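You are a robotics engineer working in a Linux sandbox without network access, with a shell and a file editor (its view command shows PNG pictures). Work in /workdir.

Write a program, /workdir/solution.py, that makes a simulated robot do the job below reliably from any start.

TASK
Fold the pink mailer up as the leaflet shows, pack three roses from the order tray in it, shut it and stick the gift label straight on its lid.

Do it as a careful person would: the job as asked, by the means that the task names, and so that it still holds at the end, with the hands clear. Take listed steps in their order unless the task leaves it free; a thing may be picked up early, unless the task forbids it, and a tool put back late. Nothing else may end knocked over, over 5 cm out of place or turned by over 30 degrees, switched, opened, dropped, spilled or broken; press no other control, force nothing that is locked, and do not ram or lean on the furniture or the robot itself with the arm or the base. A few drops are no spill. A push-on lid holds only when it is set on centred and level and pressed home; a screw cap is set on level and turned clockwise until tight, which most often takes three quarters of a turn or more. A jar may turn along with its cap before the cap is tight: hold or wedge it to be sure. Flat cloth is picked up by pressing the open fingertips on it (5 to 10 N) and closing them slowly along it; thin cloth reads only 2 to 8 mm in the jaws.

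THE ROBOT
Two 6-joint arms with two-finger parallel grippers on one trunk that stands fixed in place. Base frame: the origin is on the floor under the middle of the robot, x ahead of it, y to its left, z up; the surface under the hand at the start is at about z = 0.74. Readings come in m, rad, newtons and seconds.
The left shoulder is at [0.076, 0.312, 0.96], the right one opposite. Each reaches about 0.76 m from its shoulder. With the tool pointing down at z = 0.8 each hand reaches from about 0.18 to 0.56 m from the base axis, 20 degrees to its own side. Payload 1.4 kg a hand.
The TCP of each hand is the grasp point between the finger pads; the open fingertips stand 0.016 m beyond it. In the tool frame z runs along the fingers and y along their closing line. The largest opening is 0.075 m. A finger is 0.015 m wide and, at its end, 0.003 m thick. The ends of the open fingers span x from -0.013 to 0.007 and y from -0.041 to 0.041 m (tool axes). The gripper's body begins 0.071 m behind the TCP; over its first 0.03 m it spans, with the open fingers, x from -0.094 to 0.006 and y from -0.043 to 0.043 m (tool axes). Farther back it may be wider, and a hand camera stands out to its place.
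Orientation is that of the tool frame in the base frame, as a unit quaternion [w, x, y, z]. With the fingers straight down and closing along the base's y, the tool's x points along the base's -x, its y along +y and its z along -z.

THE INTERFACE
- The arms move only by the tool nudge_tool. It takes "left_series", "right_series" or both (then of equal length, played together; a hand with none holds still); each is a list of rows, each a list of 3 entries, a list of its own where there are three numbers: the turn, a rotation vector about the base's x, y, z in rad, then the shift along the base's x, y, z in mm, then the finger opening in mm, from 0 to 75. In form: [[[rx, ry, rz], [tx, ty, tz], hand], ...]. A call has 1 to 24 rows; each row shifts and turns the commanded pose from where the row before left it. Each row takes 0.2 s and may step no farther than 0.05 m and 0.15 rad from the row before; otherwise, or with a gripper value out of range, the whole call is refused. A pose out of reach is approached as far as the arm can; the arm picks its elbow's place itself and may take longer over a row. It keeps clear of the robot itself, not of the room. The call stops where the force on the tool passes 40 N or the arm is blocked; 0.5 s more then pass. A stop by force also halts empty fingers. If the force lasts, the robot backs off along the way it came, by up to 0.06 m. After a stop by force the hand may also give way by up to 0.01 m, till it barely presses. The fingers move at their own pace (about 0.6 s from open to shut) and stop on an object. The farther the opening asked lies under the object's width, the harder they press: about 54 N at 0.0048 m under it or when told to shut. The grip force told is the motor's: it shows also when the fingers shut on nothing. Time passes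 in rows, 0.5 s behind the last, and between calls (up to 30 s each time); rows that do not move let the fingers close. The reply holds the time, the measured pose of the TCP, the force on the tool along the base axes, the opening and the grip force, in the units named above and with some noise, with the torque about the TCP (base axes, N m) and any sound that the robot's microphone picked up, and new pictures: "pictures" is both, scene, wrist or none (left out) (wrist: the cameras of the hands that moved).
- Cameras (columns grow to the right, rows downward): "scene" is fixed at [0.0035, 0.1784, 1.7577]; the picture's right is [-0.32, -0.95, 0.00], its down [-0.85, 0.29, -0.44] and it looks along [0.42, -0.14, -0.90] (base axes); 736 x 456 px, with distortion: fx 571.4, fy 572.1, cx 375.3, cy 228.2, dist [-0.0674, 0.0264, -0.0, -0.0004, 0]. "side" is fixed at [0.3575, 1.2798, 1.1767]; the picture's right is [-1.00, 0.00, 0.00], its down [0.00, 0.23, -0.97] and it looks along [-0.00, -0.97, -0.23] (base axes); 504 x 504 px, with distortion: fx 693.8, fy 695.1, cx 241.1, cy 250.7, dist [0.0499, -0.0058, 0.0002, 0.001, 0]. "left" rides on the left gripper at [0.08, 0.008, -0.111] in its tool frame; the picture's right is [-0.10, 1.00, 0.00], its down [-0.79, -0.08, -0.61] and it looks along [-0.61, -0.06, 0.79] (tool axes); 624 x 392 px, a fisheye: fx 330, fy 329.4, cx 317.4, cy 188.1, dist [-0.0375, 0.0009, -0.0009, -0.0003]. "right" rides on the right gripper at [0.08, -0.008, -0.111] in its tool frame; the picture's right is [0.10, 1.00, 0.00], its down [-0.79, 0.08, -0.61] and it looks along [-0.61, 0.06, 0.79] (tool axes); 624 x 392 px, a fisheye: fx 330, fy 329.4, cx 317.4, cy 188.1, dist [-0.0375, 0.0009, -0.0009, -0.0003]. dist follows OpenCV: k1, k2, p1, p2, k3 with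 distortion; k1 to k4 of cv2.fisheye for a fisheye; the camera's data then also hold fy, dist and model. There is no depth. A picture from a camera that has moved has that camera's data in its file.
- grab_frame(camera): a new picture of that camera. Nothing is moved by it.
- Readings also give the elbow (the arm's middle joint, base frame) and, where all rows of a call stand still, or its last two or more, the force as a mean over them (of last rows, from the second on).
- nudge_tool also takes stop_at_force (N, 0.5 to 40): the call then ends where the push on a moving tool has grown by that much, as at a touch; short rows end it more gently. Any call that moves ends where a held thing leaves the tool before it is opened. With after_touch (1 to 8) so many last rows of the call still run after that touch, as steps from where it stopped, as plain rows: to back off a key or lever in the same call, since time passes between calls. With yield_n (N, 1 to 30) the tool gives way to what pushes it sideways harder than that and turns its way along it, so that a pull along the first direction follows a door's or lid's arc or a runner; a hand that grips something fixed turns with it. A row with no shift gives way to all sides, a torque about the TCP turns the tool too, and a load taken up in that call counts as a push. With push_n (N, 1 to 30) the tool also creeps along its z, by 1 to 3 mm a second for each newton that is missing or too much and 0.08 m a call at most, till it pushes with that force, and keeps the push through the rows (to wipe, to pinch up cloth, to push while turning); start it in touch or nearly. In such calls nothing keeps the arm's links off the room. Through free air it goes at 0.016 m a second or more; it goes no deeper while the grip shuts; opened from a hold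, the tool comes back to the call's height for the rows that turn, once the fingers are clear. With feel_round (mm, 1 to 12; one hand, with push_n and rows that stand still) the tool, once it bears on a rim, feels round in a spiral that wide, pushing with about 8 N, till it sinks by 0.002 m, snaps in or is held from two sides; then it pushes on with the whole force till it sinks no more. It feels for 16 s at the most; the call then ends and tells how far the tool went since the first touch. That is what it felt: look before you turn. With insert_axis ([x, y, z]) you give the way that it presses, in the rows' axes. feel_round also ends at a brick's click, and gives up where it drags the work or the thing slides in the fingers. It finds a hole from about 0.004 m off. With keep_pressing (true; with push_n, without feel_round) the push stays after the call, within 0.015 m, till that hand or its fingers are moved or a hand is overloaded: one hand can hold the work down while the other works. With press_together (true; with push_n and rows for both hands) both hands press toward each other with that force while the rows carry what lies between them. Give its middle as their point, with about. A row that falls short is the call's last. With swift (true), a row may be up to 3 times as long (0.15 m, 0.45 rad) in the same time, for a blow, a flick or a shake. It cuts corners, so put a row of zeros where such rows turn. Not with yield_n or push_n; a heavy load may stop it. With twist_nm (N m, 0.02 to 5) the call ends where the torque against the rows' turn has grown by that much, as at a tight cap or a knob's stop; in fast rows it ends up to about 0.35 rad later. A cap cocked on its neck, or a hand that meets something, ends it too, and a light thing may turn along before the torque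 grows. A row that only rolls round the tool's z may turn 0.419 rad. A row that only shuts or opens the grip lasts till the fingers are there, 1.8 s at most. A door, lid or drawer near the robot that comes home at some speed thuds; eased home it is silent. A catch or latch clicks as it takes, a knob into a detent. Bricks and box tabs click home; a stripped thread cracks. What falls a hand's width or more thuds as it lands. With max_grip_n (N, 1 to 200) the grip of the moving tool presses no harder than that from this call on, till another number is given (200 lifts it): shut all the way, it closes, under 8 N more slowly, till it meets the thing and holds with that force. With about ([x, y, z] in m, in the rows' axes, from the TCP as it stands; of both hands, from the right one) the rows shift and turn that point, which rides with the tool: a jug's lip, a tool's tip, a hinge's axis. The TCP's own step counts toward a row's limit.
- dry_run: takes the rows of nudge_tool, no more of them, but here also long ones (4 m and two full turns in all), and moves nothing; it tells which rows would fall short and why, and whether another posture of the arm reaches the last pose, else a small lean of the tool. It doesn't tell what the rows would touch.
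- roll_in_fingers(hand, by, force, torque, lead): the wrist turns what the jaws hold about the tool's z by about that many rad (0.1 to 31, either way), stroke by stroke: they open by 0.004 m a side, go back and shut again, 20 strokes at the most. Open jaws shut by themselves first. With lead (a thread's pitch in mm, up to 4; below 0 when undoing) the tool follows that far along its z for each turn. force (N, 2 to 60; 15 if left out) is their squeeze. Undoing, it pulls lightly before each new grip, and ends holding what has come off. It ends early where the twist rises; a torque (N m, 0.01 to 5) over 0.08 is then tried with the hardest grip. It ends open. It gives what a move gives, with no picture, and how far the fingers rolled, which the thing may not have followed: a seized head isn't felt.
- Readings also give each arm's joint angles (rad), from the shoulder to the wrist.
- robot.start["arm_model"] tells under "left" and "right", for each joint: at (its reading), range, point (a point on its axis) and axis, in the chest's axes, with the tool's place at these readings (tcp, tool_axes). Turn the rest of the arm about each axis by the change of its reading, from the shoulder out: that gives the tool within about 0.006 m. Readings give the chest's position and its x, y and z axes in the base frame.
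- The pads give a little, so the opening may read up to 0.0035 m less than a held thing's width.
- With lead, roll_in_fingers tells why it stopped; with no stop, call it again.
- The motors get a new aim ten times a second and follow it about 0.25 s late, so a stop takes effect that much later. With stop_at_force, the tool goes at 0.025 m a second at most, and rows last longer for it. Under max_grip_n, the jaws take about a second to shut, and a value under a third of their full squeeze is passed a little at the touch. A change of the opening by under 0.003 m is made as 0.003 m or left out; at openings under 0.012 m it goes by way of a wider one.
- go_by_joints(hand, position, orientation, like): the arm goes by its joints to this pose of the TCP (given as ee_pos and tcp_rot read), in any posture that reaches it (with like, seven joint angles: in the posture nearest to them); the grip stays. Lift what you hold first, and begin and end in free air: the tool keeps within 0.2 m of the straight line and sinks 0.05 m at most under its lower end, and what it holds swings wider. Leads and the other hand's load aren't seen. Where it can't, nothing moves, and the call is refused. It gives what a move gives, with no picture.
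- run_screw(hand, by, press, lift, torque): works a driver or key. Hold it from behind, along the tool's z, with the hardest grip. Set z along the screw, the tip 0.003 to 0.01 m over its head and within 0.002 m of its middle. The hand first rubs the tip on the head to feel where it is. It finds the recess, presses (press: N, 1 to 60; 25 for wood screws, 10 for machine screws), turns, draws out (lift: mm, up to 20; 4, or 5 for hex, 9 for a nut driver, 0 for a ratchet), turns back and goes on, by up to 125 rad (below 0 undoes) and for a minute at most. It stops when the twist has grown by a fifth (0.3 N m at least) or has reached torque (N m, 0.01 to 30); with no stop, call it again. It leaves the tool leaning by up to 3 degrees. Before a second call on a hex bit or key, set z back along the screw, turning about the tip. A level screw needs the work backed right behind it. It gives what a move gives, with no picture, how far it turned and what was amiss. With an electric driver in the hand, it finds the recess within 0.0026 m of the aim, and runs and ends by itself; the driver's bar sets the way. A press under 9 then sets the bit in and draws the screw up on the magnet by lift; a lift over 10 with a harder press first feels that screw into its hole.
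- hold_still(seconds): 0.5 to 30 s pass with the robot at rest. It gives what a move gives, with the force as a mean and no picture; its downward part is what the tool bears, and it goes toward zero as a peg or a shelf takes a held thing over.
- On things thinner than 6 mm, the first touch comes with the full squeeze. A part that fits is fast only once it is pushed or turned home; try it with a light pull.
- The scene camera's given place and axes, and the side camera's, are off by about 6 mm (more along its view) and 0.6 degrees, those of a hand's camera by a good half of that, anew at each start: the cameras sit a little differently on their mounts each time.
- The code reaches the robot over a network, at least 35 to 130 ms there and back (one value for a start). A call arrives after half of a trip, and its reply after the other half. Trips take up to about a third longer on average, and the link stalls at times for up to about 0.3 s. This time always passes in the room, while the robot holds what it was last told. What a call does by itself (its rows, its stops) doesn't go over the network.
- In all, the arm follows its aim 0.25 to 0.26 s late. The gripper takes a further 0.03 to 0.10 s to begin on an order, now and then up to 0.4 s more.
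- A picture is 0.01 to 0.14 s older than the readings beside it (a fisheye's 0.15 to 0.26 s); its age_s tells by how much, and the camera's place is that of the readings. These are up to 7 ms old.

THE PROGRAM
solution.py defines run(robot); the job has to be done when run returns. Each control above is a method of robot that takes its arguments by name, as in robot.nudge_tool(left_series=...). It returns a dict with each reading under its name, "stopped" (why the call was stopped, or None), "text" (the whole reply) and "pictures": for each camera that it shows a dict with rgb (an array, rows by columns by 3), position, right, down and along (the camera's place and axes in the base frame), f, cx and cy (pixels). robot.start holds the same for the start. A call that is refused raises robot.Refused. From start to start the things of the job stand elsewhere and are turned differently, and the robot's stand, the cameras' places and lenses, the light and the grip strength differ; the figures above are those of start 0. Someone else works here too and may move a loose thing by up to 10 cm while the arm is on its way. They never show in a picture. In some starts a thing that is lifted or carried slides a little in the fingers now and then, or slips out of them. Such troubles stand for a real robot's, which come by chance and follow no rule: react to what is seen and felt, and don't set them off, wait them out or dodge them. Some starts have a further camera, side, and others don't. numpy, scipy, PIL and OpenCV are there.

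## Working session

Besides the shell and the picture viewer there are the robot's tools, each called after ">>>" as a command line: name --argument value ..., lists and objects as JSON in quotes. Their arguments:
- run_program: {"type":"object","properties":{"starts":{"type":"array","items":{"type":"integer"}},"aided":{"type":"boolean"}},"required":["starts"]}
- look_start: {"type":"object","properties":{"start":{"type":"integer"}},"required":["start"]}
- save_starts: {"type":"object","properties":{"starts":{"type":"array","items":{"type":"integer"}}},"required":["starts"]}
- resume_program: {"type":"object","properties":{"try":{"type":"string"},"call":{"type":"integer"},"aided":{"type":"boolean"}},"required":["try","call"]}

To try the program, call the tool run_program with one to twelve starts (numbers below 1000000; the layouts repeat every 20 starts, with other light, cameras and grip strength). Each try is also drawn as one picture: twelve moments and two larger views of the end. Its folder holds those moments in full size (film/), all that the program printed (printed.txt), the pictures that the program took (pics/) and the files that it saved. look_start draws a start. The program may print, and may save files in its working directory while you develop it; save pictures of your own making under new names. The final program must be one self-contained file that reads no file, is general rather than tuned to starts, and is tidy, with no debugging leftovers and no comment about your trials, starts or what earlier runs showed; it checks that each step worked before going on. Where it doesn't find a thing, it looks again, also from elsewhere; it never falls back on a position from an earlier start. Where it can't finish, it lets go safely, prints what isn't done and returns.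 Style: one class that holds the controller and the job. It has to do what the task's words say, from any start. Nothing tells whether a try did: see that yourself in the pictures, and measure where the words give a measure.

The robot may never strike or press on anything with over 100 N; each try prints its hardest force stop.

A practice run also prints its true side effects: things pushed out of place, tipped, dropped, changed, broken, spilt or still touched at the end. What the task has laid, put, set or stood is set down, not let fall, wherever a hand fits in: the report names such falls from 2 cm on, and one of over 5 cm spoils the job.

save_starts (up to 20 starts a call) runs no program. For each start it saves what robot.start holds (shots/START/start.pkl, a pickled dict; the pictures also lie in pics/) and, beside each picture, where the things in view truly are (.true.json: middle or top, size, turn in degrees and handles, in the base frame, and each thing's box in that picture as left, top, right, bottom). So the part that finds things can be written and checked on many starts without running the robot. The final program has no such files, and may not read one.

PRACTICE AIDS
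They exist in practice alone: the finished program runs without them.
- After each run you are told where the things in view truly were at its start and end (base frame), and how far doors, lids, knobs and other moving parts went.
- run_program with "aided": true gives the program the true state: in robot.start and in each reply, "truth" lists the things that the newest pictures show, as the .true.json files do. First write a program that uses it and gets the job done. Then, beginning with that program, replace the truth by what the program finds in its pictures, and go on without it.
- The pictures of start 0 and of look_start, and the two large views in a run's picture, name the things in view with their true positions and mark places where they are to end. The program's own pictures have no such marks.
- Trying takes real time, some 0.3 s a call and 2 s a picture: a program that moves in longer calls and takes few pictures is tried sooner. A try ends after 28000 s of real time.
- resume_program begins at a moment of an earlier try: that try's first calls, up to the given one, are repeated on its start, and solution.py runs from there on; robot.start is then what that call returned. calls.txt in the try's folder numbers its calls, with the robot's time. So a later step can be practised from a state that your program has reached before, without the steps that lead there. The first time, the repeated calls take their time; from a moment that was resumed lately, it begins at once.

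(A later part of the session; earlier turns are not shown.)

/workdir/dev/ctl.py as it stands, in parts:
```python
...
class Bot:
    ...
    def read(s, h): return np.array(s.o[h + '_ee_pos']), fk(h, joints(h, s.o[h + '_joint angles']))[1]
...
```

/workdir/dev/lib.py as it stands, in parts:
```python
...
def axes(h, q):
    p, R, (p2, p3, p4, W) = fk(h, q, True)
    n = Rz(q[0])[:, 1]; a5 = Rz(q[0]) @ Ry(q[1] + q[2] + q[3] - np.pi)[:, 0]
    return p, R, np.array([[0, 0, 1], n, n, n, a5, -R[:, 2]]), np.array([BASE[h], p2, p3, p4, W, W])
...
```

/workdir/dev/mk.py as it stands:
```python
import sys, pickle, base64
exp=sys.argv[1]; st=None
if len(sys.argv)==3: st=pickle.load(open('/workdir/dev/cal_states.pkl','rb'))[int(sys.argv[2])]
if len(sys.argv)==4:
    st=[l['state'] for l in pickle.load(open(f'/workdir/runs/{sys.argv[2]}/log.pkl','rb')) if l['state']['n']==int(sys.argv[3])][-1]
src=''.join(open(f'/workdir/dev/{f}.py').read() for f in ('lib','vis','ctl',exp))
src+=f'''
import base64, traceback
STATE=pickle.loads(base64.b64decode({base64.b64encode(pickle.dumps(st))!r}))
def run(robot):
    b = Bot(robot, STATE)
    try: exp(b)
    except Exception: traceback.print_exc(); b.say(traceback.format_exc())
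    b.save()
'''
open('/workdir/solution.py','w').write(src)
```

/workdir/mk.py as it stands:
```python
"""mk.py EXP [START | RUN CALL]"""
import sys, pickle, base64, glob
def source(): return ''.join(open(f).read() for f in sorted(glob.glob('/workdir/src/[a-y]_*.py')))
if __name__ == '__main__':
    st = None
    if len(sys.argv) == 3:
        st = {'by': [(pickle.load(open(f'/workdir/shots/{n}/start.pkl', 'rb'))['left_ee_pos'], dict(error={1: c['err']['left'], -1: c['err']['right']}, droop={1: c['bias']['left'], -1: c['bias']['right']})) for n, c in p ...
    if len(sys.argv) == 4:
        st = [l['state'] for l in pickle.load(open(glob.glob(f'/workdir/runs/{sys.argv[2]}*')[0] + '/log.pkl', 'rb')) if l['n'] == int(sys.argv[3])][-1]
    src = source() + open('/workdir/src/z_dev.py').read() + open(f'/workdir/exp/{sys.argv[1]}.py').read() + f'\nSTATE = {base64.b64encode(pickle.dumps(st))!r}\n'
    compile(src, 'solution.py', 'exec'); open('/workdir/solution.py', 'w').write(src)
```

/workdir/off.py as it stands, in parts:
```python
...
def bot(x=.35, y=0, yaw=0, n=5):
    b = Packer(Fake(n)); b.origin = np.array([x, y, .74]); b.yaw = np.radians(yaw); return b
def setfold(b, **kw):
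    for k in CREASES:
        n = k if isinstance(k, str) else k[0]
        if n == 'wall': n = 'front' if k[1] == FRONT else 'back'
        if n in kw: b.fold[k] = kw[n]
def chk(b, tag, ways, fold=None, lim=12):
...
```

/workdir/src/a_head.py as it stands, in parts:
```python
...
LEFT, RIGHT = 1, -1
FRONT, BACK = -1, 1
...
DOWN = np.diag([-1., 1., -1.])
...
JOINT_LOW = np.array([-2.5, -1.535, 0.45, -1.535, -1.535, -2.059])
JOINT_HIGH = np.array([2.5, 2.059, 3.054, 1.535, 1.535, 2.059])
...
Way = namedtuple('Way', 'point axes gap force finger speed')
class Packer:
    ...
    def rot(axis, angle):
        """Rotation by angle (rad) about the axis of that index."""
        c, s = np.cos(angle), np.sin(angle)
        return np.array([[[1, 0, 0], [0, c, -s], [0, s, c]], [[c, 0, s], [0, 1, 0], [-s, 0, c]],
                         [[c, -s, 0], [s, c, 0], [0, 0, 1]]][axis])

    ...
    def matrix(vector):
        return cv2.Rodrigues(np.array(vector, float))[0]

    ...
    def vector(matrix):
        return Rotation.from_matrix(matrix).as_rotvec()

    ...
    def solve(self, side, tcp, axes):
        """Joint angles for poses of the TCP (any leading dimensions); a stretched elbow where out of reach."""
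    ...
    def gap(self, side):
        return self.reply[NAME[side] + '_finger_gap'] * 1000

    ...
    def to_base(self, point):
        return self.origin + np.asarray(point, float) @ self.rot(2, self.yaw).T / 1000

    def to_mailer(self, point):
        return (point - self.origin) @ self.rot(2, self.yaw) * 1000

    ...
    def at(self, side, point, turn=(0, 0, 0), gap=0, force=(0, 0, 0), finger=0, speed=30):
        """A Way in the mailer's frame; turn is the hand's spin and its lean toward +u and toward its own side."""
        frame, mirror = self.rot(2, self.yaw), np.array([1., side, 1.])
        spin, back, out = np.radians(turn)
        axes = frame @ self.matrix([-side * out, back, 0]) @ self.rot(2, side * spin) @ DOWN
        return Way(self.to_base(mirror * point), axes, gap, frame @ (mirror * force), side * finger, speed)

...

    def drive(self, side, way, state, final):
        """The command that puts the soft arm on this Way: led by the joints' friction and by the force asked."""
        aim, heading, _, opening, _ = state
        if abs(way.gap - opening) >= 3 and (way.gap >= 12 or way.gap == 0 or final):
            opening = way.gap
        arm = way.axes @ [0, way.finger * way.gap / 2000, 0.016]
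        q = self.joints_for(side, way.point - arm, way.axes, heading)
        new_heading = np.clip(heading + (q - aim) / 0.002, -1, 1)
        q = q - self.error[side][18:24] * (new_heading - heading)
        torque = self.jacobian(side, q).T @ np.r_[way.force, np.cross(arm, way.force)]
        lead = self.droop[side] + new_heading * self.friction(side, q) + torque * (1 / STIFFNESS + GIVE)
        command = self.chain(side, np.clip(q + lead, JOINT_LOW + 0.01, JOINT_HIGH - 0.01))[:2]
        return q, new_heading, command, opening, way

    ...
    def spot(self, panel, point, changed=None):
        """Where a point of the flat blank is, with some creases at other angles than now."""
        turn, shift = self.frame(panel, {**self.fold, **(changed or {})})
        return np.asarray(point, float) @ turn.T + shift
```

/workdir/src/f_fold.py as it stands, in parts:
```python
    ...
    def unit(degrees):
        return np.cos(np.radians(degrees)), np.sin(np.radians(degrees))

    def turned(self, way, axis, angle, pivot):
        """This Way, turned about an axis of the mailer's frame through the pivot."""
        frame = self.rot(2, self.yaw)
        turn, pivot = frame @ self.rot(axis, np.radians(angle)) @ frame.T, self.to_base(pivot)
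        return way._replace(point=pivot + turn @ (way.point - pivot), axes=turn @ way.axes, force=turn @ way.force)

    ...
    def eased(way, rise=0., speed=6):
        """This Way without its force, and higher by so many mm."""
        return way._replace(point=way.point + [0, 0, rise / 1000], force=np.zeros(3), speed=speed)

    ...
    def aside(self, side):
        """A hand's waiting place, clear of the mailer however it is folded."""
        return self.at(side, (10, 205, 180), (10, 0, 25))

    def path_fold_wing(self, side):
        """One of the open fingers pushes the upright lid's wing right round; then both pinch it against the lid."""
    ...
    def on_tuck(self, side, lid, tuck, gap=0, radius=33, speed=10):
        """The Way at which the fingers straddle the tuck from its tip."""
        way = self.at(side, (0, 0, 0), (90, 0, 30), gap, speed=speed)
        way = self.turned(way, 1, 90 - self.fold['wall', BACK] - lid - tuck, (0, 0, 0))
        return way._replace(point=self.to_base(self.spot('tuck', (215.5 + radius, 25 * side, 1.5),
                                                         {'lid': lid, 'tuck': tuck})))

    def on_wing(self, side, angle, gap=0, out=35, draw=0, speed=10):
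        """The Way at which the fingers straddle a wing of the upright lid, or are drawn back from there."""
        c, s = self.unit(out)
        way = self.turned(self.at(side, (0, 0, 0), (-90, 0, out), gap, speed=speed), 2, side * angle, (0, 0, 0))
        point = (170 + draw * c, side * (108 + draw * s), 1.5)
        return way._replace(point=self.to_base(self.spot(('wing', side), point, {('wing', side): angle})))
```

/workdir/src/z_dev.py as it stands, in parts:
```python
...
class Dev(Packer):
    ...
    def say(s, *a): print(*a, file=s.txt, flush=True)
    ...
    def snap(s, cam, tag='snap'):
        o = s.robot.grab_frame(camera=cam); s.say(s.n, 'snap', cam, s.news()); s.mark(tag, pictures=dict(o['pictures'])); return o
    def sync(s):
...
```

View /workdir/tmp/a.png

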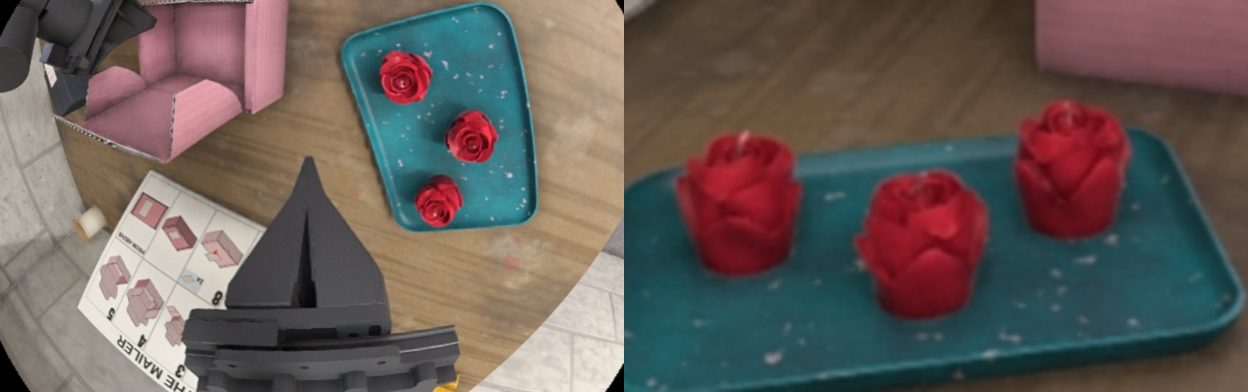

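```bash
cd /workdir; cat > exp/x21.py <<'EOF'
class Exp(Dev):
    def exp(s):
        h = LEFT; W = ('wall', BACK)
        def go(h, *P, **k):
            if not s.go(h, *P, pictures='wrist', **k): raise RuntimeError
        hold = s.way[h]; s.sync()
        go(h, s.eased(hold)); go(h, s.eased(hold, 3)._replace(gap=30), hold=2, tag='open'); go(h, s.at(h, (-30, 85, 90), (0, -33, 0), 30), s.at(h, (-40, 180, 140), (0, -30, 10), 30), s.aside(h))
        R = [s.to_mailer(np.array(r['centre'])) for r in s.things['roses']]; s.say(R)
        def w(u, v, z, spin, lean, gap, speed=25):
            A = s.rot(2, s.yaw + np.radians(spin)) @ s.rot(1, -np.radians(lean)) @ DOWN
            return Way(s.to_base((u, v, z + 33)) + A @ [.006, 0, .014], A, gap, np.zeros(3), 0, speed)
        for r, sp, (u, v, spin, lean) in zip(R, (0, 30, -10), ((25, 0, 0, 45), (-3, -43, -115, 25), (-3, 43, -65, 25))):
            go(h, w(*r[:2], 80, sp, lean, 64), w(*r[:2], 4, sp, lean, 64, 12), tag='down'); go(h, w(*r[:2], 4, sp, lean, 0), hold=8, max_grip_n=10, tag='grip')
            go(h, w(*r[:2], 80, sp, lean, 0, 15), w(-40, 130, 80, spin, lean, 0), w(u - 15, v, 78, spin, lean, 0)); s.say([(x['centre'], x['tilt']) for x in s.things['roses']])
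            go(h, w(u - 5, v, 55, spin, lean, 0, 10), w(u, v, 2, spin, lean, 0, 8)); go(h, w(u, v, 2, spin, lean, s.gap(h) + 7), hold=2, tag='open'); g = s.opening[h]
            go(h, w(u - 5, v, 60, spin, lean, g, 10), w(-40, 130, 80, spin, lean, g)); s.say([(s.to_mailer(np.array(x['centre'])).round(), x['tilt']) for x in s.things['roses']])
        go(h, s.aside(h), max_grip_n=200)
EOF
python3 mk.py x21 054 136
```

```text
(no output)
```

>>> resume_program --try "054_start5" --call 136 --aided true

```text
start 5: the program ran to its end; ended at 421 s after 23 calls; force stops 0; side effects: none; picture: runs/058_start5/film.png
truly, at the start (base frame, m): pink mailer middle [0.375, -0.074, 0.741], turned -93.0 degrees; rose middle [0.431, 0.299, 0.769], turned -173.0 degrees; pink mailer inside top [0.379, -0.075, 0.743], turned -93.0 degrees; rose middle [0.396, 0.232, 0.769], turned 117.0 degrees; rose middle [0.507, 0.288, 0.769], turned -103.0 degrees; gift label middle [0.42, -0.405, 0.815], turned -66.0 degrees; pink mailer front wall middle [0.293, -0.07, 0.741], turned to -0.0 degrees (shut 90.0, open 0.0); pink mailer right front ear middle [0.288, -0.178, 0.741], turned to -0.0 degrees (shut 90.0, open 0.0); pink mailer right outer wall middle [0.369, -0.191, 0.741], turned to 0.0 degrees (shut 90.0, open 0.0); pink mailer right wall top middle [0.367, -0.223, 0.741], turned to -0.0 degrees (shut 90.0, open 0.0); pink mailer right inner wall middle [0.365, -0.254, 0.741], turned to -0.0 degrees (shut 90.0, open 0.0); pink mailer back wall middle [0.458, -0.079, 0.741], turned to -0.0 degrees (shut 90.0, open 0.0); pink mailer right back ear middle [0.45, -0.187, 0.741], turned to 0.0 degrees (shut 90.0, open 0.0); pink mailer left front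 ear middle [0.3, 0.038, 0.741], turned to -0.0 degrees (shut 90.0, open 0.0); pink mailer left outer wall middle [0.381, 0.043, 0.741], turned to 0.0 degrees (shut 90.0, open 0.0); pink mailer left wall top middle [0.383, 0.074, 0.741], turned to -0.0 degrees (shut 90.0, open 0.0)
truly, at the end (base frame, m): pink mailer middle [0.398, 0.017, 0.741], turned -96.0 degrees; rose middle [0.428, 0.019, 0.768], turned -179.0 degrees; pink mailer inside top [0.402, 0.017, 0.743], turned -96.0 degrees; rose middle [0.386, -0.027, 0.768], turned -34.0 degrees; rose middle [0.396, 0.049, 0.768], turned -159.0 degrees; gift label middle [0.42, -0.405, 0.815], turned -66.0 degrees; pink mailer right lid wing middle [0.444, -0.086, 0.852], turned to 0.0 degrees (shut 90.0, open 0.0); pink mailer left lid wing middle [0.465, 0.108, 0.852], turned to -1.0 degrees (shut 90.0, open 0.0); pink mailer left wall top middle [0.407, 0.102, 0.799], turned to 79.9 degrees (shut 90.0, open 0.0); pink mailer right wall top middle [0.389, -0.068, 0.799], turned to 80.5 degrees (shut 90.0, open 0.0); order tray middle [0.441, 0.28, 0.746], turned -63.0 degrees; pink mailer left outer wall middle [0.407, 0.105, 0.77], turned to 89.6 degrees (shut 90.0, open 0.0); pink mailer left inner wall middle [0.406, 0.098, 0.772], turned to 99.2 degrees (shut 90.0, open 0.0); pink mailer left front ear middle [0.376, 0.105, 0.769], turned to 89.5 degrees (shut 90.0, open 0.0); pink mailer left back ear middle [0.437, 0.099, 0.769], turned to 89.5 degrees (shut 90.0, open 0.0); pink mailer right outer wall middle [0.389, -0.071, 0.77], turned to 89.6 degrees (shut 90.0, open 0.0)
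truly, parts that move: pink mailer front wall turns from 90 (shut) to 0 (open) degrees: -0 at the start, -0 to 89.3 on the way, 89 at the end; pink mailer right front ear turns from 90 (shut) to 0 (open) degrees: -0 at the start, -0 to 89.7 on the way, 89.5 at the end; pink mailer right outer wall turns from 90 (shut) to 0 (open) degrees: 0 at the start, 0 to 90.3 on the way, 89.6 at the end; pink mailer right wall top turns from 90 (shut) to 0 (open) degrees: -0 at the start, -0 to 80.5 on the way, 80.5 at the end; pink mailer right inner wall turns from 90 (shut) to 0 (open) degrees: -0 at the start, -0 to 103.9 on the way, 98.6 at the end; pink mailer back wall turns from 90 (shut) to 0 (open) degrees: -0 at the start, -0 to 89.3 on the way, 89.1 at the end; pink mailer right back ear turns from 90 (shut) to 0 (open) degrees: 0 at the start, 0 to 89.5 on the way, 89.5 at the end; pink mailer left front ear turns from 90 (shut) to 0 (open) degrees: -0 at the start, -0 to 89.5 on the way, 89.5 at the end
```

```bash
cd /workdir; ./lg; C=4 S=0.6 ./mo left 8
```

```text
058_start5
137 near(lfe:-4 lbe:-1 low:-7 lwt:-5 liw:-4) l [-9,86,25] d=[-5,3,-3] F=[-3,2,2] g=8.7 
138 open l [-7,85,30] d=[-3,2,-1] F=[-1,-1,-3] g=29.6 liw=99
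139 near(low:8) l [8,204,178] d=[-2,-1,-2] F=[-5,-1,-1] g=0.0 bw=90 l=-2
[array([ 29.281, 288.468,  29.   ]), array([ -3.888, 220.543,  29.   ]), array([105.552, 279.534,  29.   ])]
140 down l [27,290,19] d=[-8,1,-4] F=[0,1,2] g=63.6 fw=88
141 grip l [29,290,20] d=[-6,1,-2] F=[0,0,2] g=42.5 
142 near() l [13,1,94] d=[-3,1,-3] F=[-3,5,0] g=42.7 bw=89 fw=89 l=0
[([0.411, 0.012, 0.844], 1), ([0.396, 0.232, 0.769], 0), ([0.507, 0.288, 0.769], 0)]
143 near(l:7) l [23,6,18] d=[-7,6,-3] F=[0,-1,1] g=42.5 
144 open l [24,6,19] d=[-6,6,-2] F=[-1,0,2] g=49.5 
145 near(l:7) l [-40,133,95] d=[-5,3,-4] F=[2,-3,-1] g=49.5 
[(array([28.,  4., 28.]), 0), (array([ -4., 221.,  29.]), 0), (array([106., 280.,  29.]), 0)]
146 down l [-11,223,19] d=[-8,2,-3] F=[-1,1,2] g=61.5 bw=90 fw=88 l=-2
147 grip l [-9,222,19] d=[-6,1,-2] F=[2,-1,3] g=43.2 
149 near(l:2 tk:-2 llw:8) l [-22,-42,94] d=[-3,2,-2] F=[-4,4,-1] g=43.2 bw=89 fw=89 l=0
[([0.422, 0.015, 0.768], 0), ([0.37, -0.034, 0.845], 0), ([0.507, 0.288, 0.769], 0)]
150 near(l:-19 tk:-34 llw:-19) l [-7,-40,25] d=[-4,3,5] F=[-2,-1,4] g=43.2 box=(1,1,0,6) l=-7
151 open l [-4,-41,20] d=[-1,3,0] F=[0,0,2] g=50.2 box=(1,1,-1,7) bw=88 l=-6
152 near(l:-12 tk:-24 llw:-12 riw:9) l [-45,132,95] d=[-4,2,-3] F=[3,-1,-1] g=50.2 box=(8,5,-6,0) bw=90 l=-2 llw=-1
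[(array([37.,  7., 28.]), 0), (array([ -5., -39.,  28.]), 0), (array([106., 280.,  29.]), 0)]
153 down l [100,280,22] d=[-6,0,0] F=[1,-1,3] g=61.2 l=-3
154 grip l [99,281,19] d=[-7,2,-3] F=[0,0,2] g=43.2 
155 near() l [-20,45,93] d=[-3,2,-3] F=[-4,4,0] g=43.2 bw=89 l=-2 tk=-1
[([0.431, 0.017, 0.768], 0), ([0.388, -0.027, 0.768], 0), ([0.377, 0.052, 0.845], 0)]
156 near(l:4 tk:-6) l [-2,42,24] d=[1,0,4] F=[0,-1,4] g=43.2 box=(6,6,-5,0) l=-1
157 open l [-1,42,23] d=[1,0,3] F=[1,0,4] g=50.0 box=(4,6,-4,0) l=-4
158 near(fw:8 l:-1 tk:5 lbe:9 lwt:6 liw:4) l [-43,130,96] d=[-3,0,-2] F=[4,-2,-1] g=50.2 l=-2
[(array([34.,  8., 28.]), 0), (array([ -7., -39.,  28.]), 0), (array([ 1., 38., 28.]), 0)]
159 near() l [8,206,178] d=[-2,1,-2] F=[-5,-1,-1] g=0.0 fw=88
```

View /workdir/tmp/a.png

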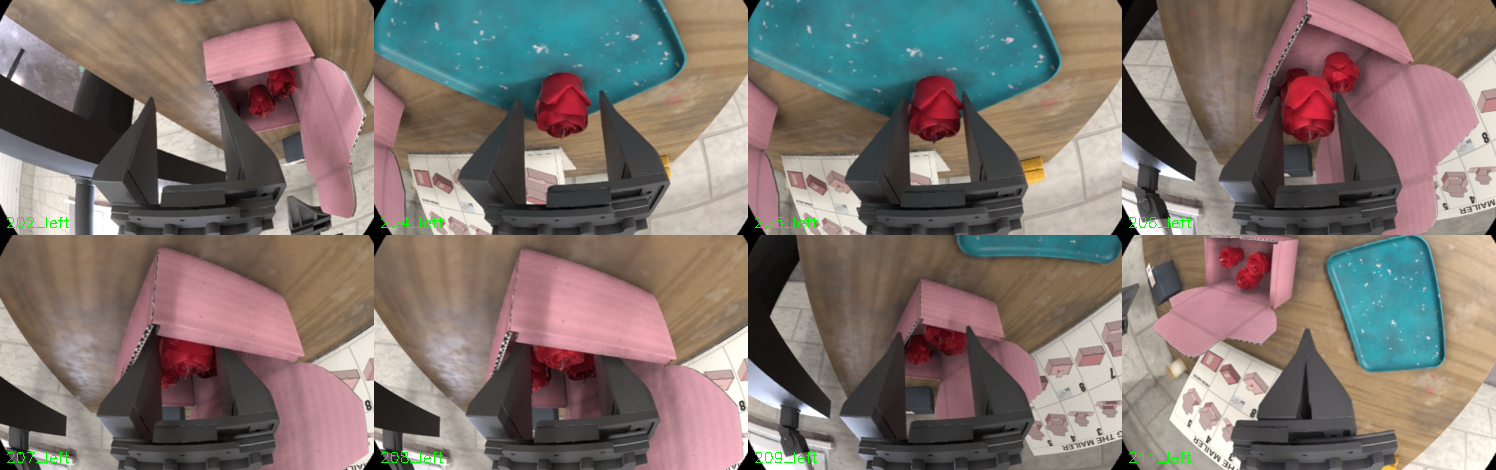

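```bash
cd /workdir; cat > exp/x22.py <<'EOF'
class Exp(Dev):
    def exp(s):
        def go(h, *P, **k):
            if not s.go(h, *P, pictures='wrist' if 'tag' in k else 'none', **k): raise RuntimeError
        def w(h, z, gap, f=0, speed=25, u=-22): return s.at(h, (u, 85, z), (0, -38, 0), gap, (0, 0, -f), speed=speed)
        def hold(h):
            go(h, s.at(h, (-60, 180, 130), (0, -38, 10)), w(h, 85, 26, u=-40), w(h, 38, 26, speed=12)); go(h, w(h, 38, 0), w(h, 38, 0), w(h, 38, 0), w(h, 38, 0), w(h, 38, 0, 8), tag='hold')
        def free(h):
            go(h, w(h, 38, 0)); go(h, w(h, 38, 26), w(h, 38, 26), w(h, 85, 26, u=-40), s.at(h, (-60, 180, 130), (0, -38, 10)), s.aside(h))
        def wing(h):
            T = lambda a, g=0, d=0, **k: s.on_wing(h, a, g, 45, d, **k)
            go(h, T(0, 50, 90, speed=25), T(0, 50)); go(h, T(0), hold=4, tag='grip')
            go(h, *[T(a) for a in (15, 30, 45, 60, 75)], hold=10, tag='75')
            go(h, T(60), T(38), T(38, 30), T(38, 30, 80), s.aside(h), tag='off'); s.sync()
            P = s.path_fold_wing(h)
            go(h, P[0], s.eased(P[2], speed=15), *P[4:], hold=4, tag='pinch')
            go(h, s.eased(P[13]), s.eased(P[10]), s.eased(P[6]), s.at(h, (52, 170, 110), (90, 0, 50), 70), s.aside(h), tag='off'); s.sync()
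        s.sync(); hold(RIGHT); wing(LEFT); hold(LEFT); free(RIGHT); s.sync(); h = RIGHT
        T = lambda *a, **k: s.on_tuck(h, *a, **k)
        go(h, s.at(h, (40, 150, 250), (70, -15, 30)), T(0, 5, 60, 80, 25), T(0, 0, 60)); go(h, T(0, 0), hold=4, tag='grip')
        go(h, *[T(0, a) for a in (15, 30, 45, 60)], T(-15, 85), T(-35, 115), hold=40, tag='115')
        go(h, T(-25, 85), T(-15, 60), T(-15, 60, 40), T(-15, 60, 40, 80), s.at(h, (0, 150, 230), (70, -35, 30)), s.aside(h), tag='off'); s.sync()
        wing(RIGHT); s.snap('side')
EOF
python3 - <<'EOF'
p='/workdir/src/f_fold.py'; t=open(p).read()
t=t.replace("""2, side * angle, (0, 0, 0))
        point""","""2, side * angle, (0, 0, 0))
        way = self.turned(way, 1, 90 - self.fold['wall', BACK] - self.fold['lid'], (0, 0, 0))
        point""")
open(p,'w').write(t)
EOF
python3 mk.py x22 058 159
```

```text
(no output)
```

>>> resume_program --try "058_start5" --call 159 --aided true

```text
start 5: the program ran to its end; ended at 549 s after 36 calls; force stops 0; side effects: gift mailer left side is still touched; gift mailer left inner is still touched; gift mailer front is still touched; picture: runs/059_start5/film.png
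truly, at the start (base frame, m): pink mailer middle [0.375, -0.074, 0.741], turned -93.0 degrees; rose middle [0.431, 0.299, 0.769], turned -173.0 degrees; pink mailer inside top [0.379, -0.075, 0.743], turned -93.0 degrees; rose middle [0.396, 0.232, 0.769], turned 117.0 degrees; rose middle [0.507, 0.288, 0.769], turned -103.0 degrees; gift label middle [0.42, -0.405, 0.815], turned -66.0 degrees; pink mailer front wall middle [0.293, -0.07, 0.741], turned to -0.0 degrees (shut 90.0, open 0.0); pink mailer right front ear middle [0.288, -0.178, 0.741], turned to -0.0 degrees (shut 90.0, open 0.0); pink mailer right outer wall middle [0.369, -0.191, 0.741], turned to 0.0 degrees (shut 90.0, open 0.0); pink mailer right wall top middle [0.367, -0.223, 0.741], turned to -0.0 degrees (shut 90.0, open 0.0); pink mailer right inner wall middle [0.365, -0.254, 0.741], turned to -0.0 degrees (shut 90.0, open 0.0); pink mailer back wall middle [0.458, -0.079, 0.741], turned to -0.0 degrees (shut 90.0, open 0.0); pink mailer right back ear middle [0.45, -0.187, 0.741], turned to 0.0 degrees (shut 90.0, open 0.0); pink mailer left front ear middle [0.3, 0.038, 0.741], turned to -0.0 degrees (shut 90.0, open 0.0); pink mailer left outer wall middle [0.381, 0.043, 0.741], turned to 0.0 degrees (shut 90.0, open 0.0); pink mailer left wall top middle [0.383, 0.074, 0.741], turned to -0.0 degrees (shut 90.0, open 0.0)
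truly, at the end (base frame, m): pink mailer middle [0.402, 0.023, 0.741], turned -94.0 degrees; rose middle [0.432, 0.026, 0.768], turned -177.0 degrees; pink mailer inside top [0.406, 0.023, 0.743], turned -94.0 degrees; rose middle [0.392, -0.021, 0.768], turned -32.0 degrees; rose middle [0.4, 0.055, 0.768], turned -157.0 degrees; gift label middle [0.42, -0.405, 0.815], turned -66.0 degrees; pink mailer left front ear middle [0.378, 0.11, 0.769], turned to 89.5 degrees (shut 90.0, open 0.0); pink mailer left wall top middle [0.408, 0.108, 0.799], turned to 81.0 degrees (shut 90.0, open 0.0); pink mailer left inner wall middle [0.408, 0.105, 0.772], turned to 99.4 degrees (shut 90.0, open 0.0); pink mailer left outer wall middle [0.408, 0.112, 0.77], turned to 89.7 degrees (shut 90.0, open 0.0); pink mailer left back ear middle [0.439, 0.106, 0.769], turned to 89.5 degrees (shut 90.0, open 0.0); pink mailer front wall middle [0.348, 0.027, 0.77], turned to 89.1 degrees (shut 90.0, open 0.0); pink mailer left lid wing middle [0.45, 0.096, 0.854], turned to 93.1 degrees (shut 90.0, open 0.0); pink mailer back wall middle [0.457, 0.02, 0.77], turned to 89.2 degrees (shut 90.0, open 0.0); pink mailer lid middle [0.466, 0.019, 0.85], turned to -8.5 degrees (shut 90.0, open 0.0); pink mailer right lid wing middle [0.44, -0.055, 0.854], turned to 93.8 degrees (shut 90.0, open 0.0)
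truly, parts that move: pink mailer front wall turns from 90 (shut) to 0 (open) degrees: -0 at the start, -0 to 89.4 on the way, 89.1 at the end; pink mailer right front ear turns from 90 (shut) to 0 (open) degrees: -0 at the start, -0 to 90 on the way, 89.5 at the end; pink mailer right outer wall turns from 90 (shut) to 0 (open) degrees: 0 at the start, 0 to 90.4 on the way, 89.6 at the end; pink mailer right wall top turns from 90 (shut) to 0 (open) degrees: -0 at the start, -0 to 81 on the way, 80.8 at the end; pink mailer right inner wall turns from 90 (shut) to 0 (open) degrees: -0 at the start, -0 to 103.9 on the way, 98.4 at the end; pink mailer back wall turns from 90 (shut) to 0 (open) degrees: -0 at the start, -0 to 89.7 on the way, 89.2 at the end; pink mailer right back ear turns from 90 (shut) to 0 (open) degrees: 0 at the start, 0 to 90 on the way, 89.5 at the end; pink mailer left front ear turns from 90 (shut) to 0 (open) degrees: -0 at the start, -0 to 89.5 on the way, 89.5 at the end
```

```bash
cd /workdir; ./lg; C=1 S=1 ./mo side 1
```

```text
059_start5
160 near(fw:8 row:7 rwt:9 riw:7) r [-21,-88,37] d=[1,-3,-1] F=[-1,1,2] g=26.2 box=(0,0,0,0) fw=89
161 hold r [-21,-84,37] d=[1,1,-1] F=[-1,0,12] g=8.7 riw=100 rwt=81
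163 near() l [54,111,117] d=[-4,3,0] F=[-1,2,1] g=49.6 l=-1
164 grip l [57,110,116] d=[-1,2,-1] F=[1,3,3] g=2.0 box=(-1,0,0,0) bw=90 l=-4 llw=0
166 75 l [23,86,117] d=[-5,1,-2] F=[-4,3,0] g=2.0 box=(-1,0,1,0) l=-3 llw=74
168 off l [8,206,178] d=[-2,1,-2] F=[-5,-1,-1] g=0.0 bw=89 l=-1 llw=40
170 pinch l [49,49,107] d=[-7,9,-2] F=[-5,3,1] g=6.5 box=(0,0,0,1) bw=90 llw=172 riw=99
172 off l [6,205,178] d=[-4,0,-2] F=[5,1,2] g=0.0 box=(0,0,0,0) l=-2 llw=93
173 near(fw:7 low:7 lwt:9 liw:8 llw:6) l [-28,91,37] d=[-6,6,-1] F=[-3,2,1] g=26.4 bw=89
174 hold l [-29,84,36] d=[-7,-1,-2] F=[-4,-1,10] g=8.7 box=(0,1,0,0) l=0 liw=100
175 near(fw:7 rfe:-3 row:-6 rwt:-4 riw:-5) r [-20,-84,37] d=[2,1,-1] F=[1,4,0] g=8.7 
176 near(fw:7 row:7 rwt:9 riw:8) r [13,-205,177] d=[3,0,-3] F=[-5,0,-2] g=0.0 bw=90 l=-2 lwt=81 riw=98
177 near() r [52,-27,197] d=[-3,-2,1] F=[1,1,1] g=60.0 box=(0,0,0,0)
178 grip r [56,-25,195] d=[1,0,-1] F=[-1,2,1] g=2.2 box=(2,1,1,0) l=0 lwt=80 tk=1
181 115 r [81,-24,153] d=[-1,1,3] F=[-4,-3,5] g=2.0 box=(2,3,1,0) bw=86 l=-25 lwt=81 tk=110
183 off r [12,-205,180] d=[2,0,0] F=[-5,-2,-2] g=0.0 box=(1,3,0,0) bw=89 l=-12 liw=99
185 near() r [71,-109,118] d=[2,-1,2] F=[1,-1,2] g=49.8 box=(0,0,0,0)
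186 grip r [69,-109,116] d=[0,-1,0] F=[-2,-2,4] g=2.0 
188 75 r [38,-86,123] d=[0,-2,0] F=[-4,-5,0] g=2.0 box=(1,0,0,0) bw=90 l=-13 rlw=74 tk=65
190 off r [10,-206,178] d=[0,-1,-2] F=[-5,0,0] g=0.0 bw=89 l=-12 rlw=40
192 pinch r [56,-45,113] d=[-10,-5,5] F=[-7,-6,5] g=6.6 box=(3,2,1,0) l=-1 rlw=172
194 off r [11,-206,180] d=[1,-1,0] F=[5,1,0] g=0.0 box=(2,2,1,0) l=-8 rlw=94
195 snap side box=(0, 0, 0, 0)
```

View /workdir/tmp/a.png

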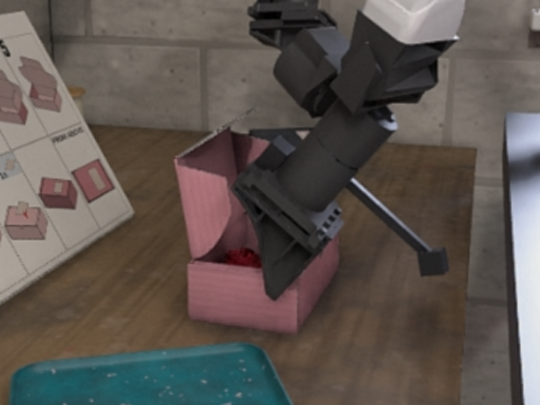

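```bash
cd /workdir; cat >> src/f_fold.py <<'EOF'

    def on_ridge(self, side, lid, tuck, gap, push=0., off=1., radius=27, speed=6):
        """The Way at which the front fingertip bears on the tuck's outer face, with the other one behind the lid."""
        point = self.spot('tuck', (215.5 + radius, 0, -off), {'lid': lid, 'tuck': tuck})
        c, s = self.unit(lid)
        return self.at(side, point, (-90, min(0, 37 - lid), 0), gap, (push * s, 0, -push * c), -1, speed)
EOF
cat > exp/x23.py <<'EOF'
class Exp(Dev):
    def exp(s):
        def go(h, *P, **k):
            if not s.go(h, *P, pictures='wrist' if 'tag' in k else 'none', **k): raise RuntimeError
        def w(h, z, gap, f=0, speed=25, u=-22): return s.at(h, (u, 85, z), (0, -38, 0), gap, (0, 0, -f), speed=speed)
        def free(h):
            go(h, w(h, 38, 0)); go(h, w(h, 38, 26), w(h, 38, 26), w(h, 85, 26, u=-40), s.at(h, (-60, 180, 130), (0, -38, 10)), s.at(h, (0, 260, 200)))
        s.sync(); free(LEFT); h = RIGHT; s.snap('side'); s.sync(); l = s.fold['lid']; t = s.fold['tuck']
        R = lambda *a, **k: s.on_ridge(h, *a, **k)
        go(h, s.at(h, (20, 150, 225), (-45, -25, 20), 45), s.at(h, (30, 0, 220), (-90, -25, 0), 45), R(l, t, 45, off=6, speed=12))
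        for a in ((l, t, 45, 1), (5, 90, 45, 2), (15, 110, 45, 2), (30, 113, 45, 2), (35, 113, 30, 1), (50, 113, 30, 0), (62, 113, 30), (68, 113, 30), (74, 113, 30)):
            go(h, R(*a), tag=str(a)); s.snap('side')
EOF
python3 mk.py x23 059 195
```

```text
(no output)
```

>>> resume_program --try "059_start5" --call 195 --aided true

```text
start 5: the program ran to its end; ended at 573 s after 22 calls; force stops 0; side effects: gift mailer lid is still touched; gift mailer flap is still touched; picture: runs/060_start5/film.png
truly, at the start (base frame, m): pink mailer middle [0.375, -0.074, 0.741], turned -93.0 degrees; rose middle [0.431, 0.299, 0.769], turned -173.0 degrees; pink mailer inside top [0.379, -0.075, 0.743], turned -93.0 degrees; rose middle [0.396, 0.232, 0.769], turned 117.0 degrees; rose middle [0.507, 0.288, 0.769], turned -103.0 degrees; gift label middle [0.42, -0.405, 0.815], turned -66.0 degrees; pink mailer front wall middle [0.293, -0.07, 0.741], turned to -0.0 degrees (shut 90.0, open 0.0); pink mailer right front ear middle [0.288, -0.178, 0.741], turned to -0.0 degrees (shut 90.0, open 0.0); pink mailer right outer wall middle [0.369, -0.191, 0.741], turned to 0.0 degrees (shut 90.0, open 0.0); pink mailer right wall top middle [0.367, -0.223, 0.741], turned to -0.0 degrees (shut 90.0, open 0.0); pink mailer right inner wall middle [0.365, -0.254, 0.741], turned to -0.0 degrees (shut 90.0, open 0.0); pink mailer back wall middle [0.458, -0.079, 0.741], turned to -0.0 degrees (shut 90.0, open 0.0); pink mailer right back ear middle [0.45, -0.187, 0.741], turned to 0.0 degrees (shut 90.0, open 0.0); pink mailer left front ear middle [0.3, 0.038, 0.741], turned to -0.0 degrees (shut 90.0, open 0.0); pink mailer left outer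 wall middle [0.381, 0.043, 0.741], turned to 0.0 degrees (shut 90.0, open 0.0); pink mailer left wall top middle [0.383, 0.074, 0.741], turned to -0.0 degrees (shut 90.0, open 0.0)
truly, at the end (base frame, m): pink mailer middle [0.35, 0.044, 0.742], turned -96.0 degrees; rose middle [0.38, 0.045, 0.768], turned -178.0 degrees; pink mailer inside top [0.354, 0.043, 0.743], turned -96.0 degrees; rose middle [0.341, -0.001, 0.768], turned -35.0 degrees; rose middle [0.35, 0.078, 0.768], turned -159.0 degrees; gift label middle [0.42, -0.405, 0.815], turned -66.0 degrees; pink mailer lid middle [0.388, 0.04, 0.849], turned to 15.0 degrees (shut 90.0, open 0.0); pink mailer tuck flap middle [0.349, 0.044, 0.9], turned to 71.5 degrees (shut 90.0, open 0.0); pink mailer right lid wing middle [0.361, -0.033, 0.844], turned to 93.7 degrees (shut 90.0, open 0.0); pink mailer left lid wing middle [0.376, 0.118, 0.844], turned to 93.0 degrees (shut 90.0, open 0.0); pink mailer right wall top middle [0.342, -0.041, 0.799], turned to 80.8 degrees (shut 90.0, open 0.0); pink mailer back wall middle [0.403, 0.038, 0.77], turned to 91.2 degrees (shut 90.0, open 0.0); pink mailer right inner wall middle [0.342, -0.037, 0.772], turned to 98.4 degrees (shut 90.0, open 0.0); pink mailer right outer wall middle [0.341, -0.044, 0.77], turned to 89.6 degrees (shut 90.0, open 0.0); pink mailer left wall top middle [0.359, 0.129, 0.799], turned to 80.8 degrees (shut 90.0, open 0.0); pink mailer front wall middle [0.296, 0.049, 0.77], turned to 89.5 degrees (shut 90.0, open 0.0)
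truly, parts that move: pink mailer front wall turns from 90 (shut) to 0 (open) degrees: -0 at the start, -0 to 89.5 on the way, 89.5 at the end; pink mailer right front ear turns from 90 (shut) to 0 (open) degrees: -0 at the start, -0 to -0 on the way, -0 at the end; pink mailer right outer wall turns from 90 (shut) to 0 (open) degrees: 0 at the start, 0 to 90.4 on the way, 89.6 at the end; pink mailer right wall top turns from 90 (shut) to 0 (open) degrees: -0 at the start, -0 to 81 on the way, 80.8 at the end; pink mailer right inner wall turns from 90 (shut) to 0 (open) degrees: -0 at the start, -0 to 99.6 on the way, 98.4 at the end; pink mailer back wall turns from 90 (shut) to 0 (open) degrees: -0 at the start, -0 to 91.3 on the way, 91.2 at the end; pink mailer right back ear turns from 90 (shut) to 0 (open) degrees: 0 at the start, 0 to 89.5 on the way, 89.5 at the end; pink mailer left front ear turns from 90 (shut) to 0 (open) degrees: -0 at the start, -0 to 89.5 on the way, 89.5 at the end
```

```bash
cd /workdir; ./lg; C=3 S=0.75 ./mo side 9
```

```text
060_start5
196 near(fw:6 lfe:-6 low:-6 lwt:-5 liw:-5) l [-28,86,37] d=[-6,1,-1] F=[-3,1,6] g=8.7 
197 near(fw:7 low:7 lwt:9 liw:8) l [0,260,198] d=[0,0,-2] F=[-5,-1,-1] g=0.0 
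198 snap side 
199 near(l:9 tk:-4) r [26,-28,107] d=[-29,-28,-76] F=[2,2,2] g=44.9 bw=90 tk=71
200 (-8.5,64.7,45,1) r [22,-31,102] d=[-30,-31,-77] F=[-3,-3,0] g=44.9 l=-7 tk=78
201 snap side 
202 (5,90,45,2) r [14,-14,96] d=[-7,-14,-67] F=[-4,-6,0] g=44.9 box=(-3,2,0,0) l=-4 tk=81
203 snap side 
204 (15,110,45,2) r [7,-11,92] d=[1,-11,-55] F=[4,2,4] g=45.2 box=(-7,4,-1,0) bw=91 l=-5 tk=87
205 snap side tk=88
206 (30,113,45,2) r [-5,0,124] d=[9,0,-6] F=[4,3,0] g=44.9 box=(-21,13,0,0) l=-4 tk=65
207 snap side 
208 (35,113,30,1) r [-7,1,127] d=[13,1,3] F=[5,6,2] g=24.3 box=(-49,13,1,0) l=-7 liw=98 tk=37
209 snap side fw=90 l=-8 tk=47
210 (50,113,30,0) r [-27,-3,115] d=[8,-3,12] F=[3,3,3] g=30.1 box=(-51,14,1,0) l=4 tk=51
211 snap side 
212 (62,113,30) r [-28,-3,109] d=[14,-3,26] F=[3,2,7] g=30.4 box=(-51,14,0,0) l=10 tk=59
213 snap side tk=60
214 (68,113,30) r [-29,-2,107] d=[14,-2,34] F=[1,0,9] g=30.4 box=(-52,15,0,0) l=14 tk=63
215 snap side tk=64
216 (74,113,30) r [-25,-1,105] d=[19,-1,43] F=[-1,-3,12] g=30.9 box=(-53,16,-2,0) l=15 tk=71
217 snap side box=(-53, 17, -2, 0)
```

View /workdir/tmp/a.png

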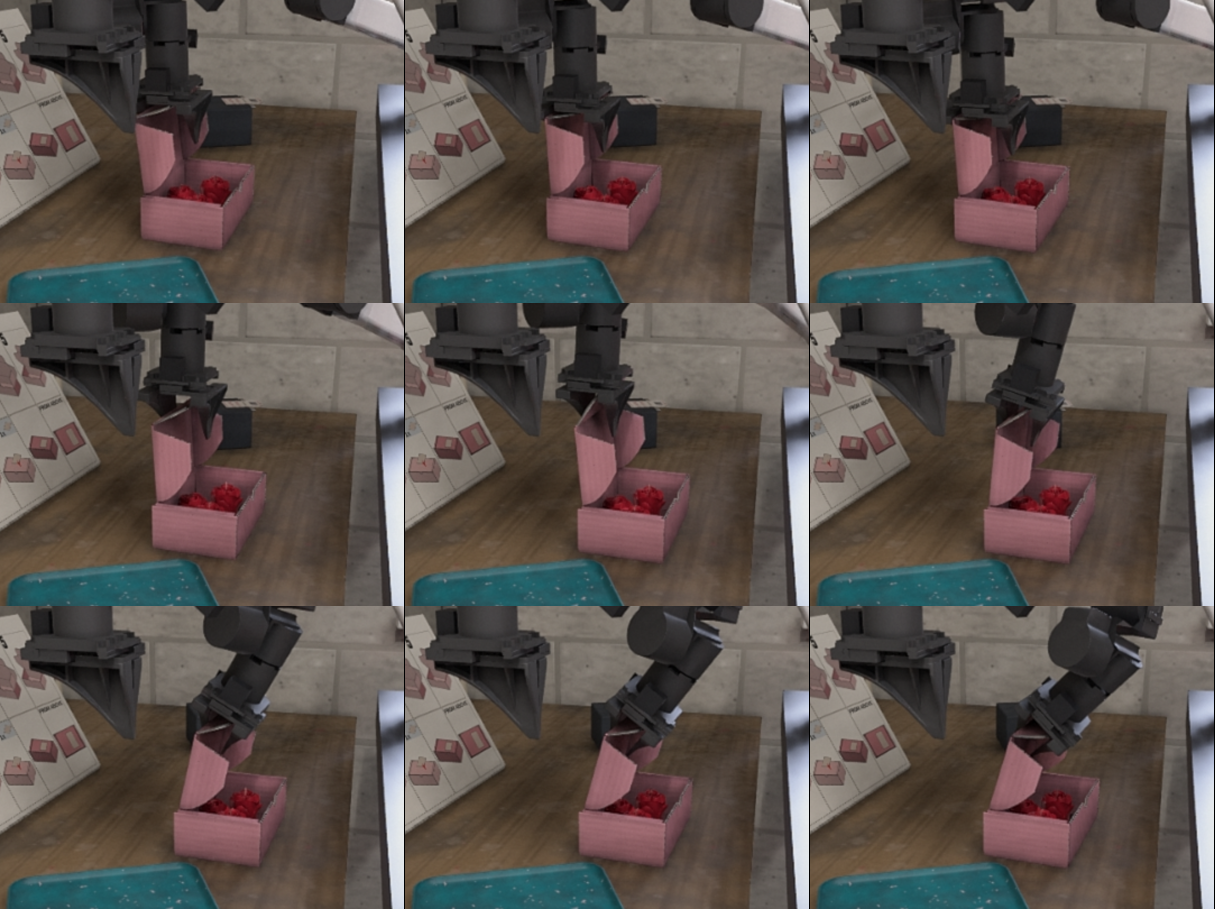

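```bash
cd /workdir; python3 - <<'EOF'
p='src/a_head.py'; t=open(p).read()
t=t.replace("""    def drive(self, side, way, state, final):""","""    def within_reach(self, side, way):
        \"\"\"This Way, with the hand leaned and spun as far as the joints' ranges make it necessary.\"\"\"
        for _ in range(60):
            q = self.solve(side, way.point - way.axes @ [0, way.finger * way.gap / 2000, 0.016], way.axes)
            read = q - self.error[side][:6]
            over = read - np.clip(read, JOINT_LOW + 0.03, JOINT_HIGH - 0.03)
            if not over.any():
                break
            lean = -0.02 * np.sign(1 if over[2] < 0 else over[3]) * np.array([-np.sin(q[0]), np.cos(q[0]), 0])
            way = way._replace(axes=self.matrix(lean) @ way.axes @ self.rot(2, 0.02 * np.sign(over[5])))
        return way

    def drive(self, side, way, state, final):""")
t=t.replace("""        aim, heading, _, opening, _ = state
""","""        aim, heading, _, opening, _ = state
        way = self.within_reach(side, way)
""")
open(p,'w').write(t)
p='src/f_fold.py'; t=open(p).read()
t=t.replace("(-90, min(0, 37 - lid), 0), gap","(-90, min(0, 37 - lid), 30), gap").replace("(215.5 + radius, 0, -off)","(215.5 + radius, 8, -off)")
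open(p,'w').write(t)
EOF
cat > tmp/t1.py <<'EOF'
from off import *
b=bot(.402,.023,-4); setfold(b, front=88, back=90, ear=90, outer=90, top=85, inner=95, tuck=44,wing=93)
for l,t in ((-8,65),(5,90),(15,110),(35,113),(62,113),(74,113)):
    w=b.on_ridge(RIGHT,l,t,35); chk(b,f'{l} {t}',{RIGHT:w},{'lid':l,'tuck':t},lim=10); w2=b.within_reach(RIGHT,w); print(np.degrees(b.vector(w2.axes@w.axes.T)))
EOF
./py tmp/t1.py | cut -c1-200; sed -i 's/(-90, -25, 0), 45)/(-90, -25, 30), 45)/' exp/x23.py; python3 mk.py x23 059 195
```

```text
-8 65 | r reach=54 trunk=276 table=177 q=[33,44,56,61,24,49] {tuck:3}
[0. 0. 0.]
5 90 | r reach=72 trunk=258 table=161 q=[35,37,71,52,23,47] {lid:6,tuck:7}
[0. 0. 0.]
15 110 | r reach=84 trunk=238 table=144 q=[36,34,79,46,23,46] {lid:6,tuck:6}
[0. 0. 0.]
35 113 | r reach=101 trunk=206 table=121 q=[38,31,90,38,22,44] {lid:1,tuck:5}
[0. 0. 0.]
62 113 | r reach=107 trunk=142 table=84 q=[49,21,122,-2,-2,37] {lid:-1,tuck:5}
[0. 0. 0.]
74 113 | r reach=88 trunk=112 table=62 q=[55,24,131,-21,-14,37] {wall-:4,lid:-1,tuck:5}
[0. 0. 0.]
```

>>> resume_program --try "059_start5" --call 195 --aided true

```text
start 5: the program ran to its end; ended at 569 s after 15 calls; force stops 0; side effects: gift mailer lid is still touched; gift mailer flap is still touched; picture: runs/061_start5/film.png
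truly, at the start (base frame, m): pink mailer middle [0.375, -0.074, 0.741], turned -93.0 degrees; rose middle [0.431, 0.299, 0.769], turned -173.0 degrees; pink mailer inside top [0.379, -0.075, 0.743], turned -93.0 degrees; rose middle [0.396, 0.232, 0.769], turned 117.0 degrees; rose middle [0.507, 0.288, 0.769], turned -103.0 degrees; gift label middle [0.42, -0.405, 0.815], turned -66.0 degrees; pink mailer front wall middle [0.293, -0.07, 0.741], turned to -0.0 degrees (shut 90.0, open 0.0); pink mailer right front ear middle [0.288, -0.178, 0.741], turned to -0.0 degrees (shut 90.0, open 0.0); pink mailer right outer wall middle [0.369, -0.191, 0.741], turned to 0.0 degrees (shut 90.0, open 0.0); pink mailer right wall top middle [0.367, -0.223, 0.741], turned to -0.0 degrees (shut 90.0, open 0.0); pink mailer right inner wall middle [0.365, -0.254, 0.741], turned to -0.0 degrees (shut 90.0, open 0.0); pink mailer back wall middle [0.458, -0.079, 0.741], turned to -0.0 degrees (shut 90.0, open 0.0); pink mailer right back ear middle [0.45, -0.187, 0.741], turned to 0.0 degrees (shut 90.0, open 0.0); pink mailer left front ear middle [0.3, 0.038, 0.741], turned to -0.0 degrees (shut 90.0, open 0.0); pink mailer left outer wall middle [0.381, 0.043, 0.741], turned to 0.0 degrees (shut 90.0, open 0.0); pink mailer left wall top middle [0.383, 0.074, 0.741], turned to -0.0 degrees (shut 90.0, open 0.0)
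truly, at the end (base frame, m): pink mailer middle [0.394, 0.026, 0.741], turned -93.0 degrees; rose middle [0.423, 0.029, 0.768], turned -176.0 degrees; rose middle [0.384, -0.019, 0.768], turned -32.0 degrees; rose middle [0.391, 0.059, 0.768], turned -155.0 degrees; gift label middle [0.42, -0.405, 0.815], turned -66.0 degrees; pink mailer tuck flap middle [0.388, 0.026, 0.867], turned to 131.6 degrees (shut 90.0, open 0.0); pink mailer lid middle [0.422, 0.024, 0.845], turned to 26.6 degrees (shut 90.0, open 0.0); pink mailer right lid wing middle [0.399, -0.05, 0.836], turned to 93.8 degrees (shut 90.0, open 0.0); pink mailer left lid wing middle [0.407, 0.101, 0.836], turned to 93.1 degrees (shut 90.0, open 0.0); pink mailer right wall top middle [0.389, -0.059, 0.799], turned to 80.8 degrees (shut 90.0, open 0.0); pink mailer back wall middle [0.447, 0.023, 0.77], turned to 91.3 degrees (shut 90.0, open 0.0); pink mailer front wall middle [0.339, 0.029, 0.77], turned to 89.4 degrees (shut 90.0, open 0.0); pink mailer right inner wall middle [0.389, -0.056, 0.772], turned to 98.4 degrees (shut 90.0, open 0.0); pink mailer left wall top middle [0.398, 0.111, 0.799], turned to 80.7 degrees (shut 90.0, open 0.0); pink mailer right outer wall middle [0.389, -0.063, 0.77], turned to 89.6 degrees (shut 90.0, open 0.0); pink mailer right front ear middle [0.358, -0.058, 0.769], turned to 89.5 degrees (shut 90.0, open 0.0)
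truly, parts that move: pink mailer front wall turns from 90 (shut) to 0 (open) degrees: -0 at the start, -0 to 89.4 on the way, 89.4 at the end; pink mailer right front ear turns from 90 (shut) to 0 (open) degrees: -0 at the start, -0 to 89.5 on the way, 89.5 at the end; pink mailer right outer wall turns from 90 (shut) to 0 (open) degrees: 0 at the start, 0 to 89.6 on the way, 89.6 at the end; pink mailer right wall top turns from 90 (shut) to 0 (open) degrees: -0 at the start, -0 to 80.8 on the way, 80.8 at the end; pink mailer right inner wall turns from 90 (shut) to 0 (open) degrees: -0 at the start, -0 to 98.4 on the way, 98.4 at the end; pink mailer back wall turns from 90 (shut) to 0 (open) degrees: -0 at the start, -0 to 91.3 on the way, 91.3 at the end; pink mailer right back ear turns from 90 (shut) to 0 (open) degrees: 0 at the start, 0 to 89.5 on the way, 89.5 at the end; pink mailer left front ear turns from 90 (shut) to 0 (open) degrees: -0 at the start, -0 to 89.5 on the way, 89.5 at the end
```

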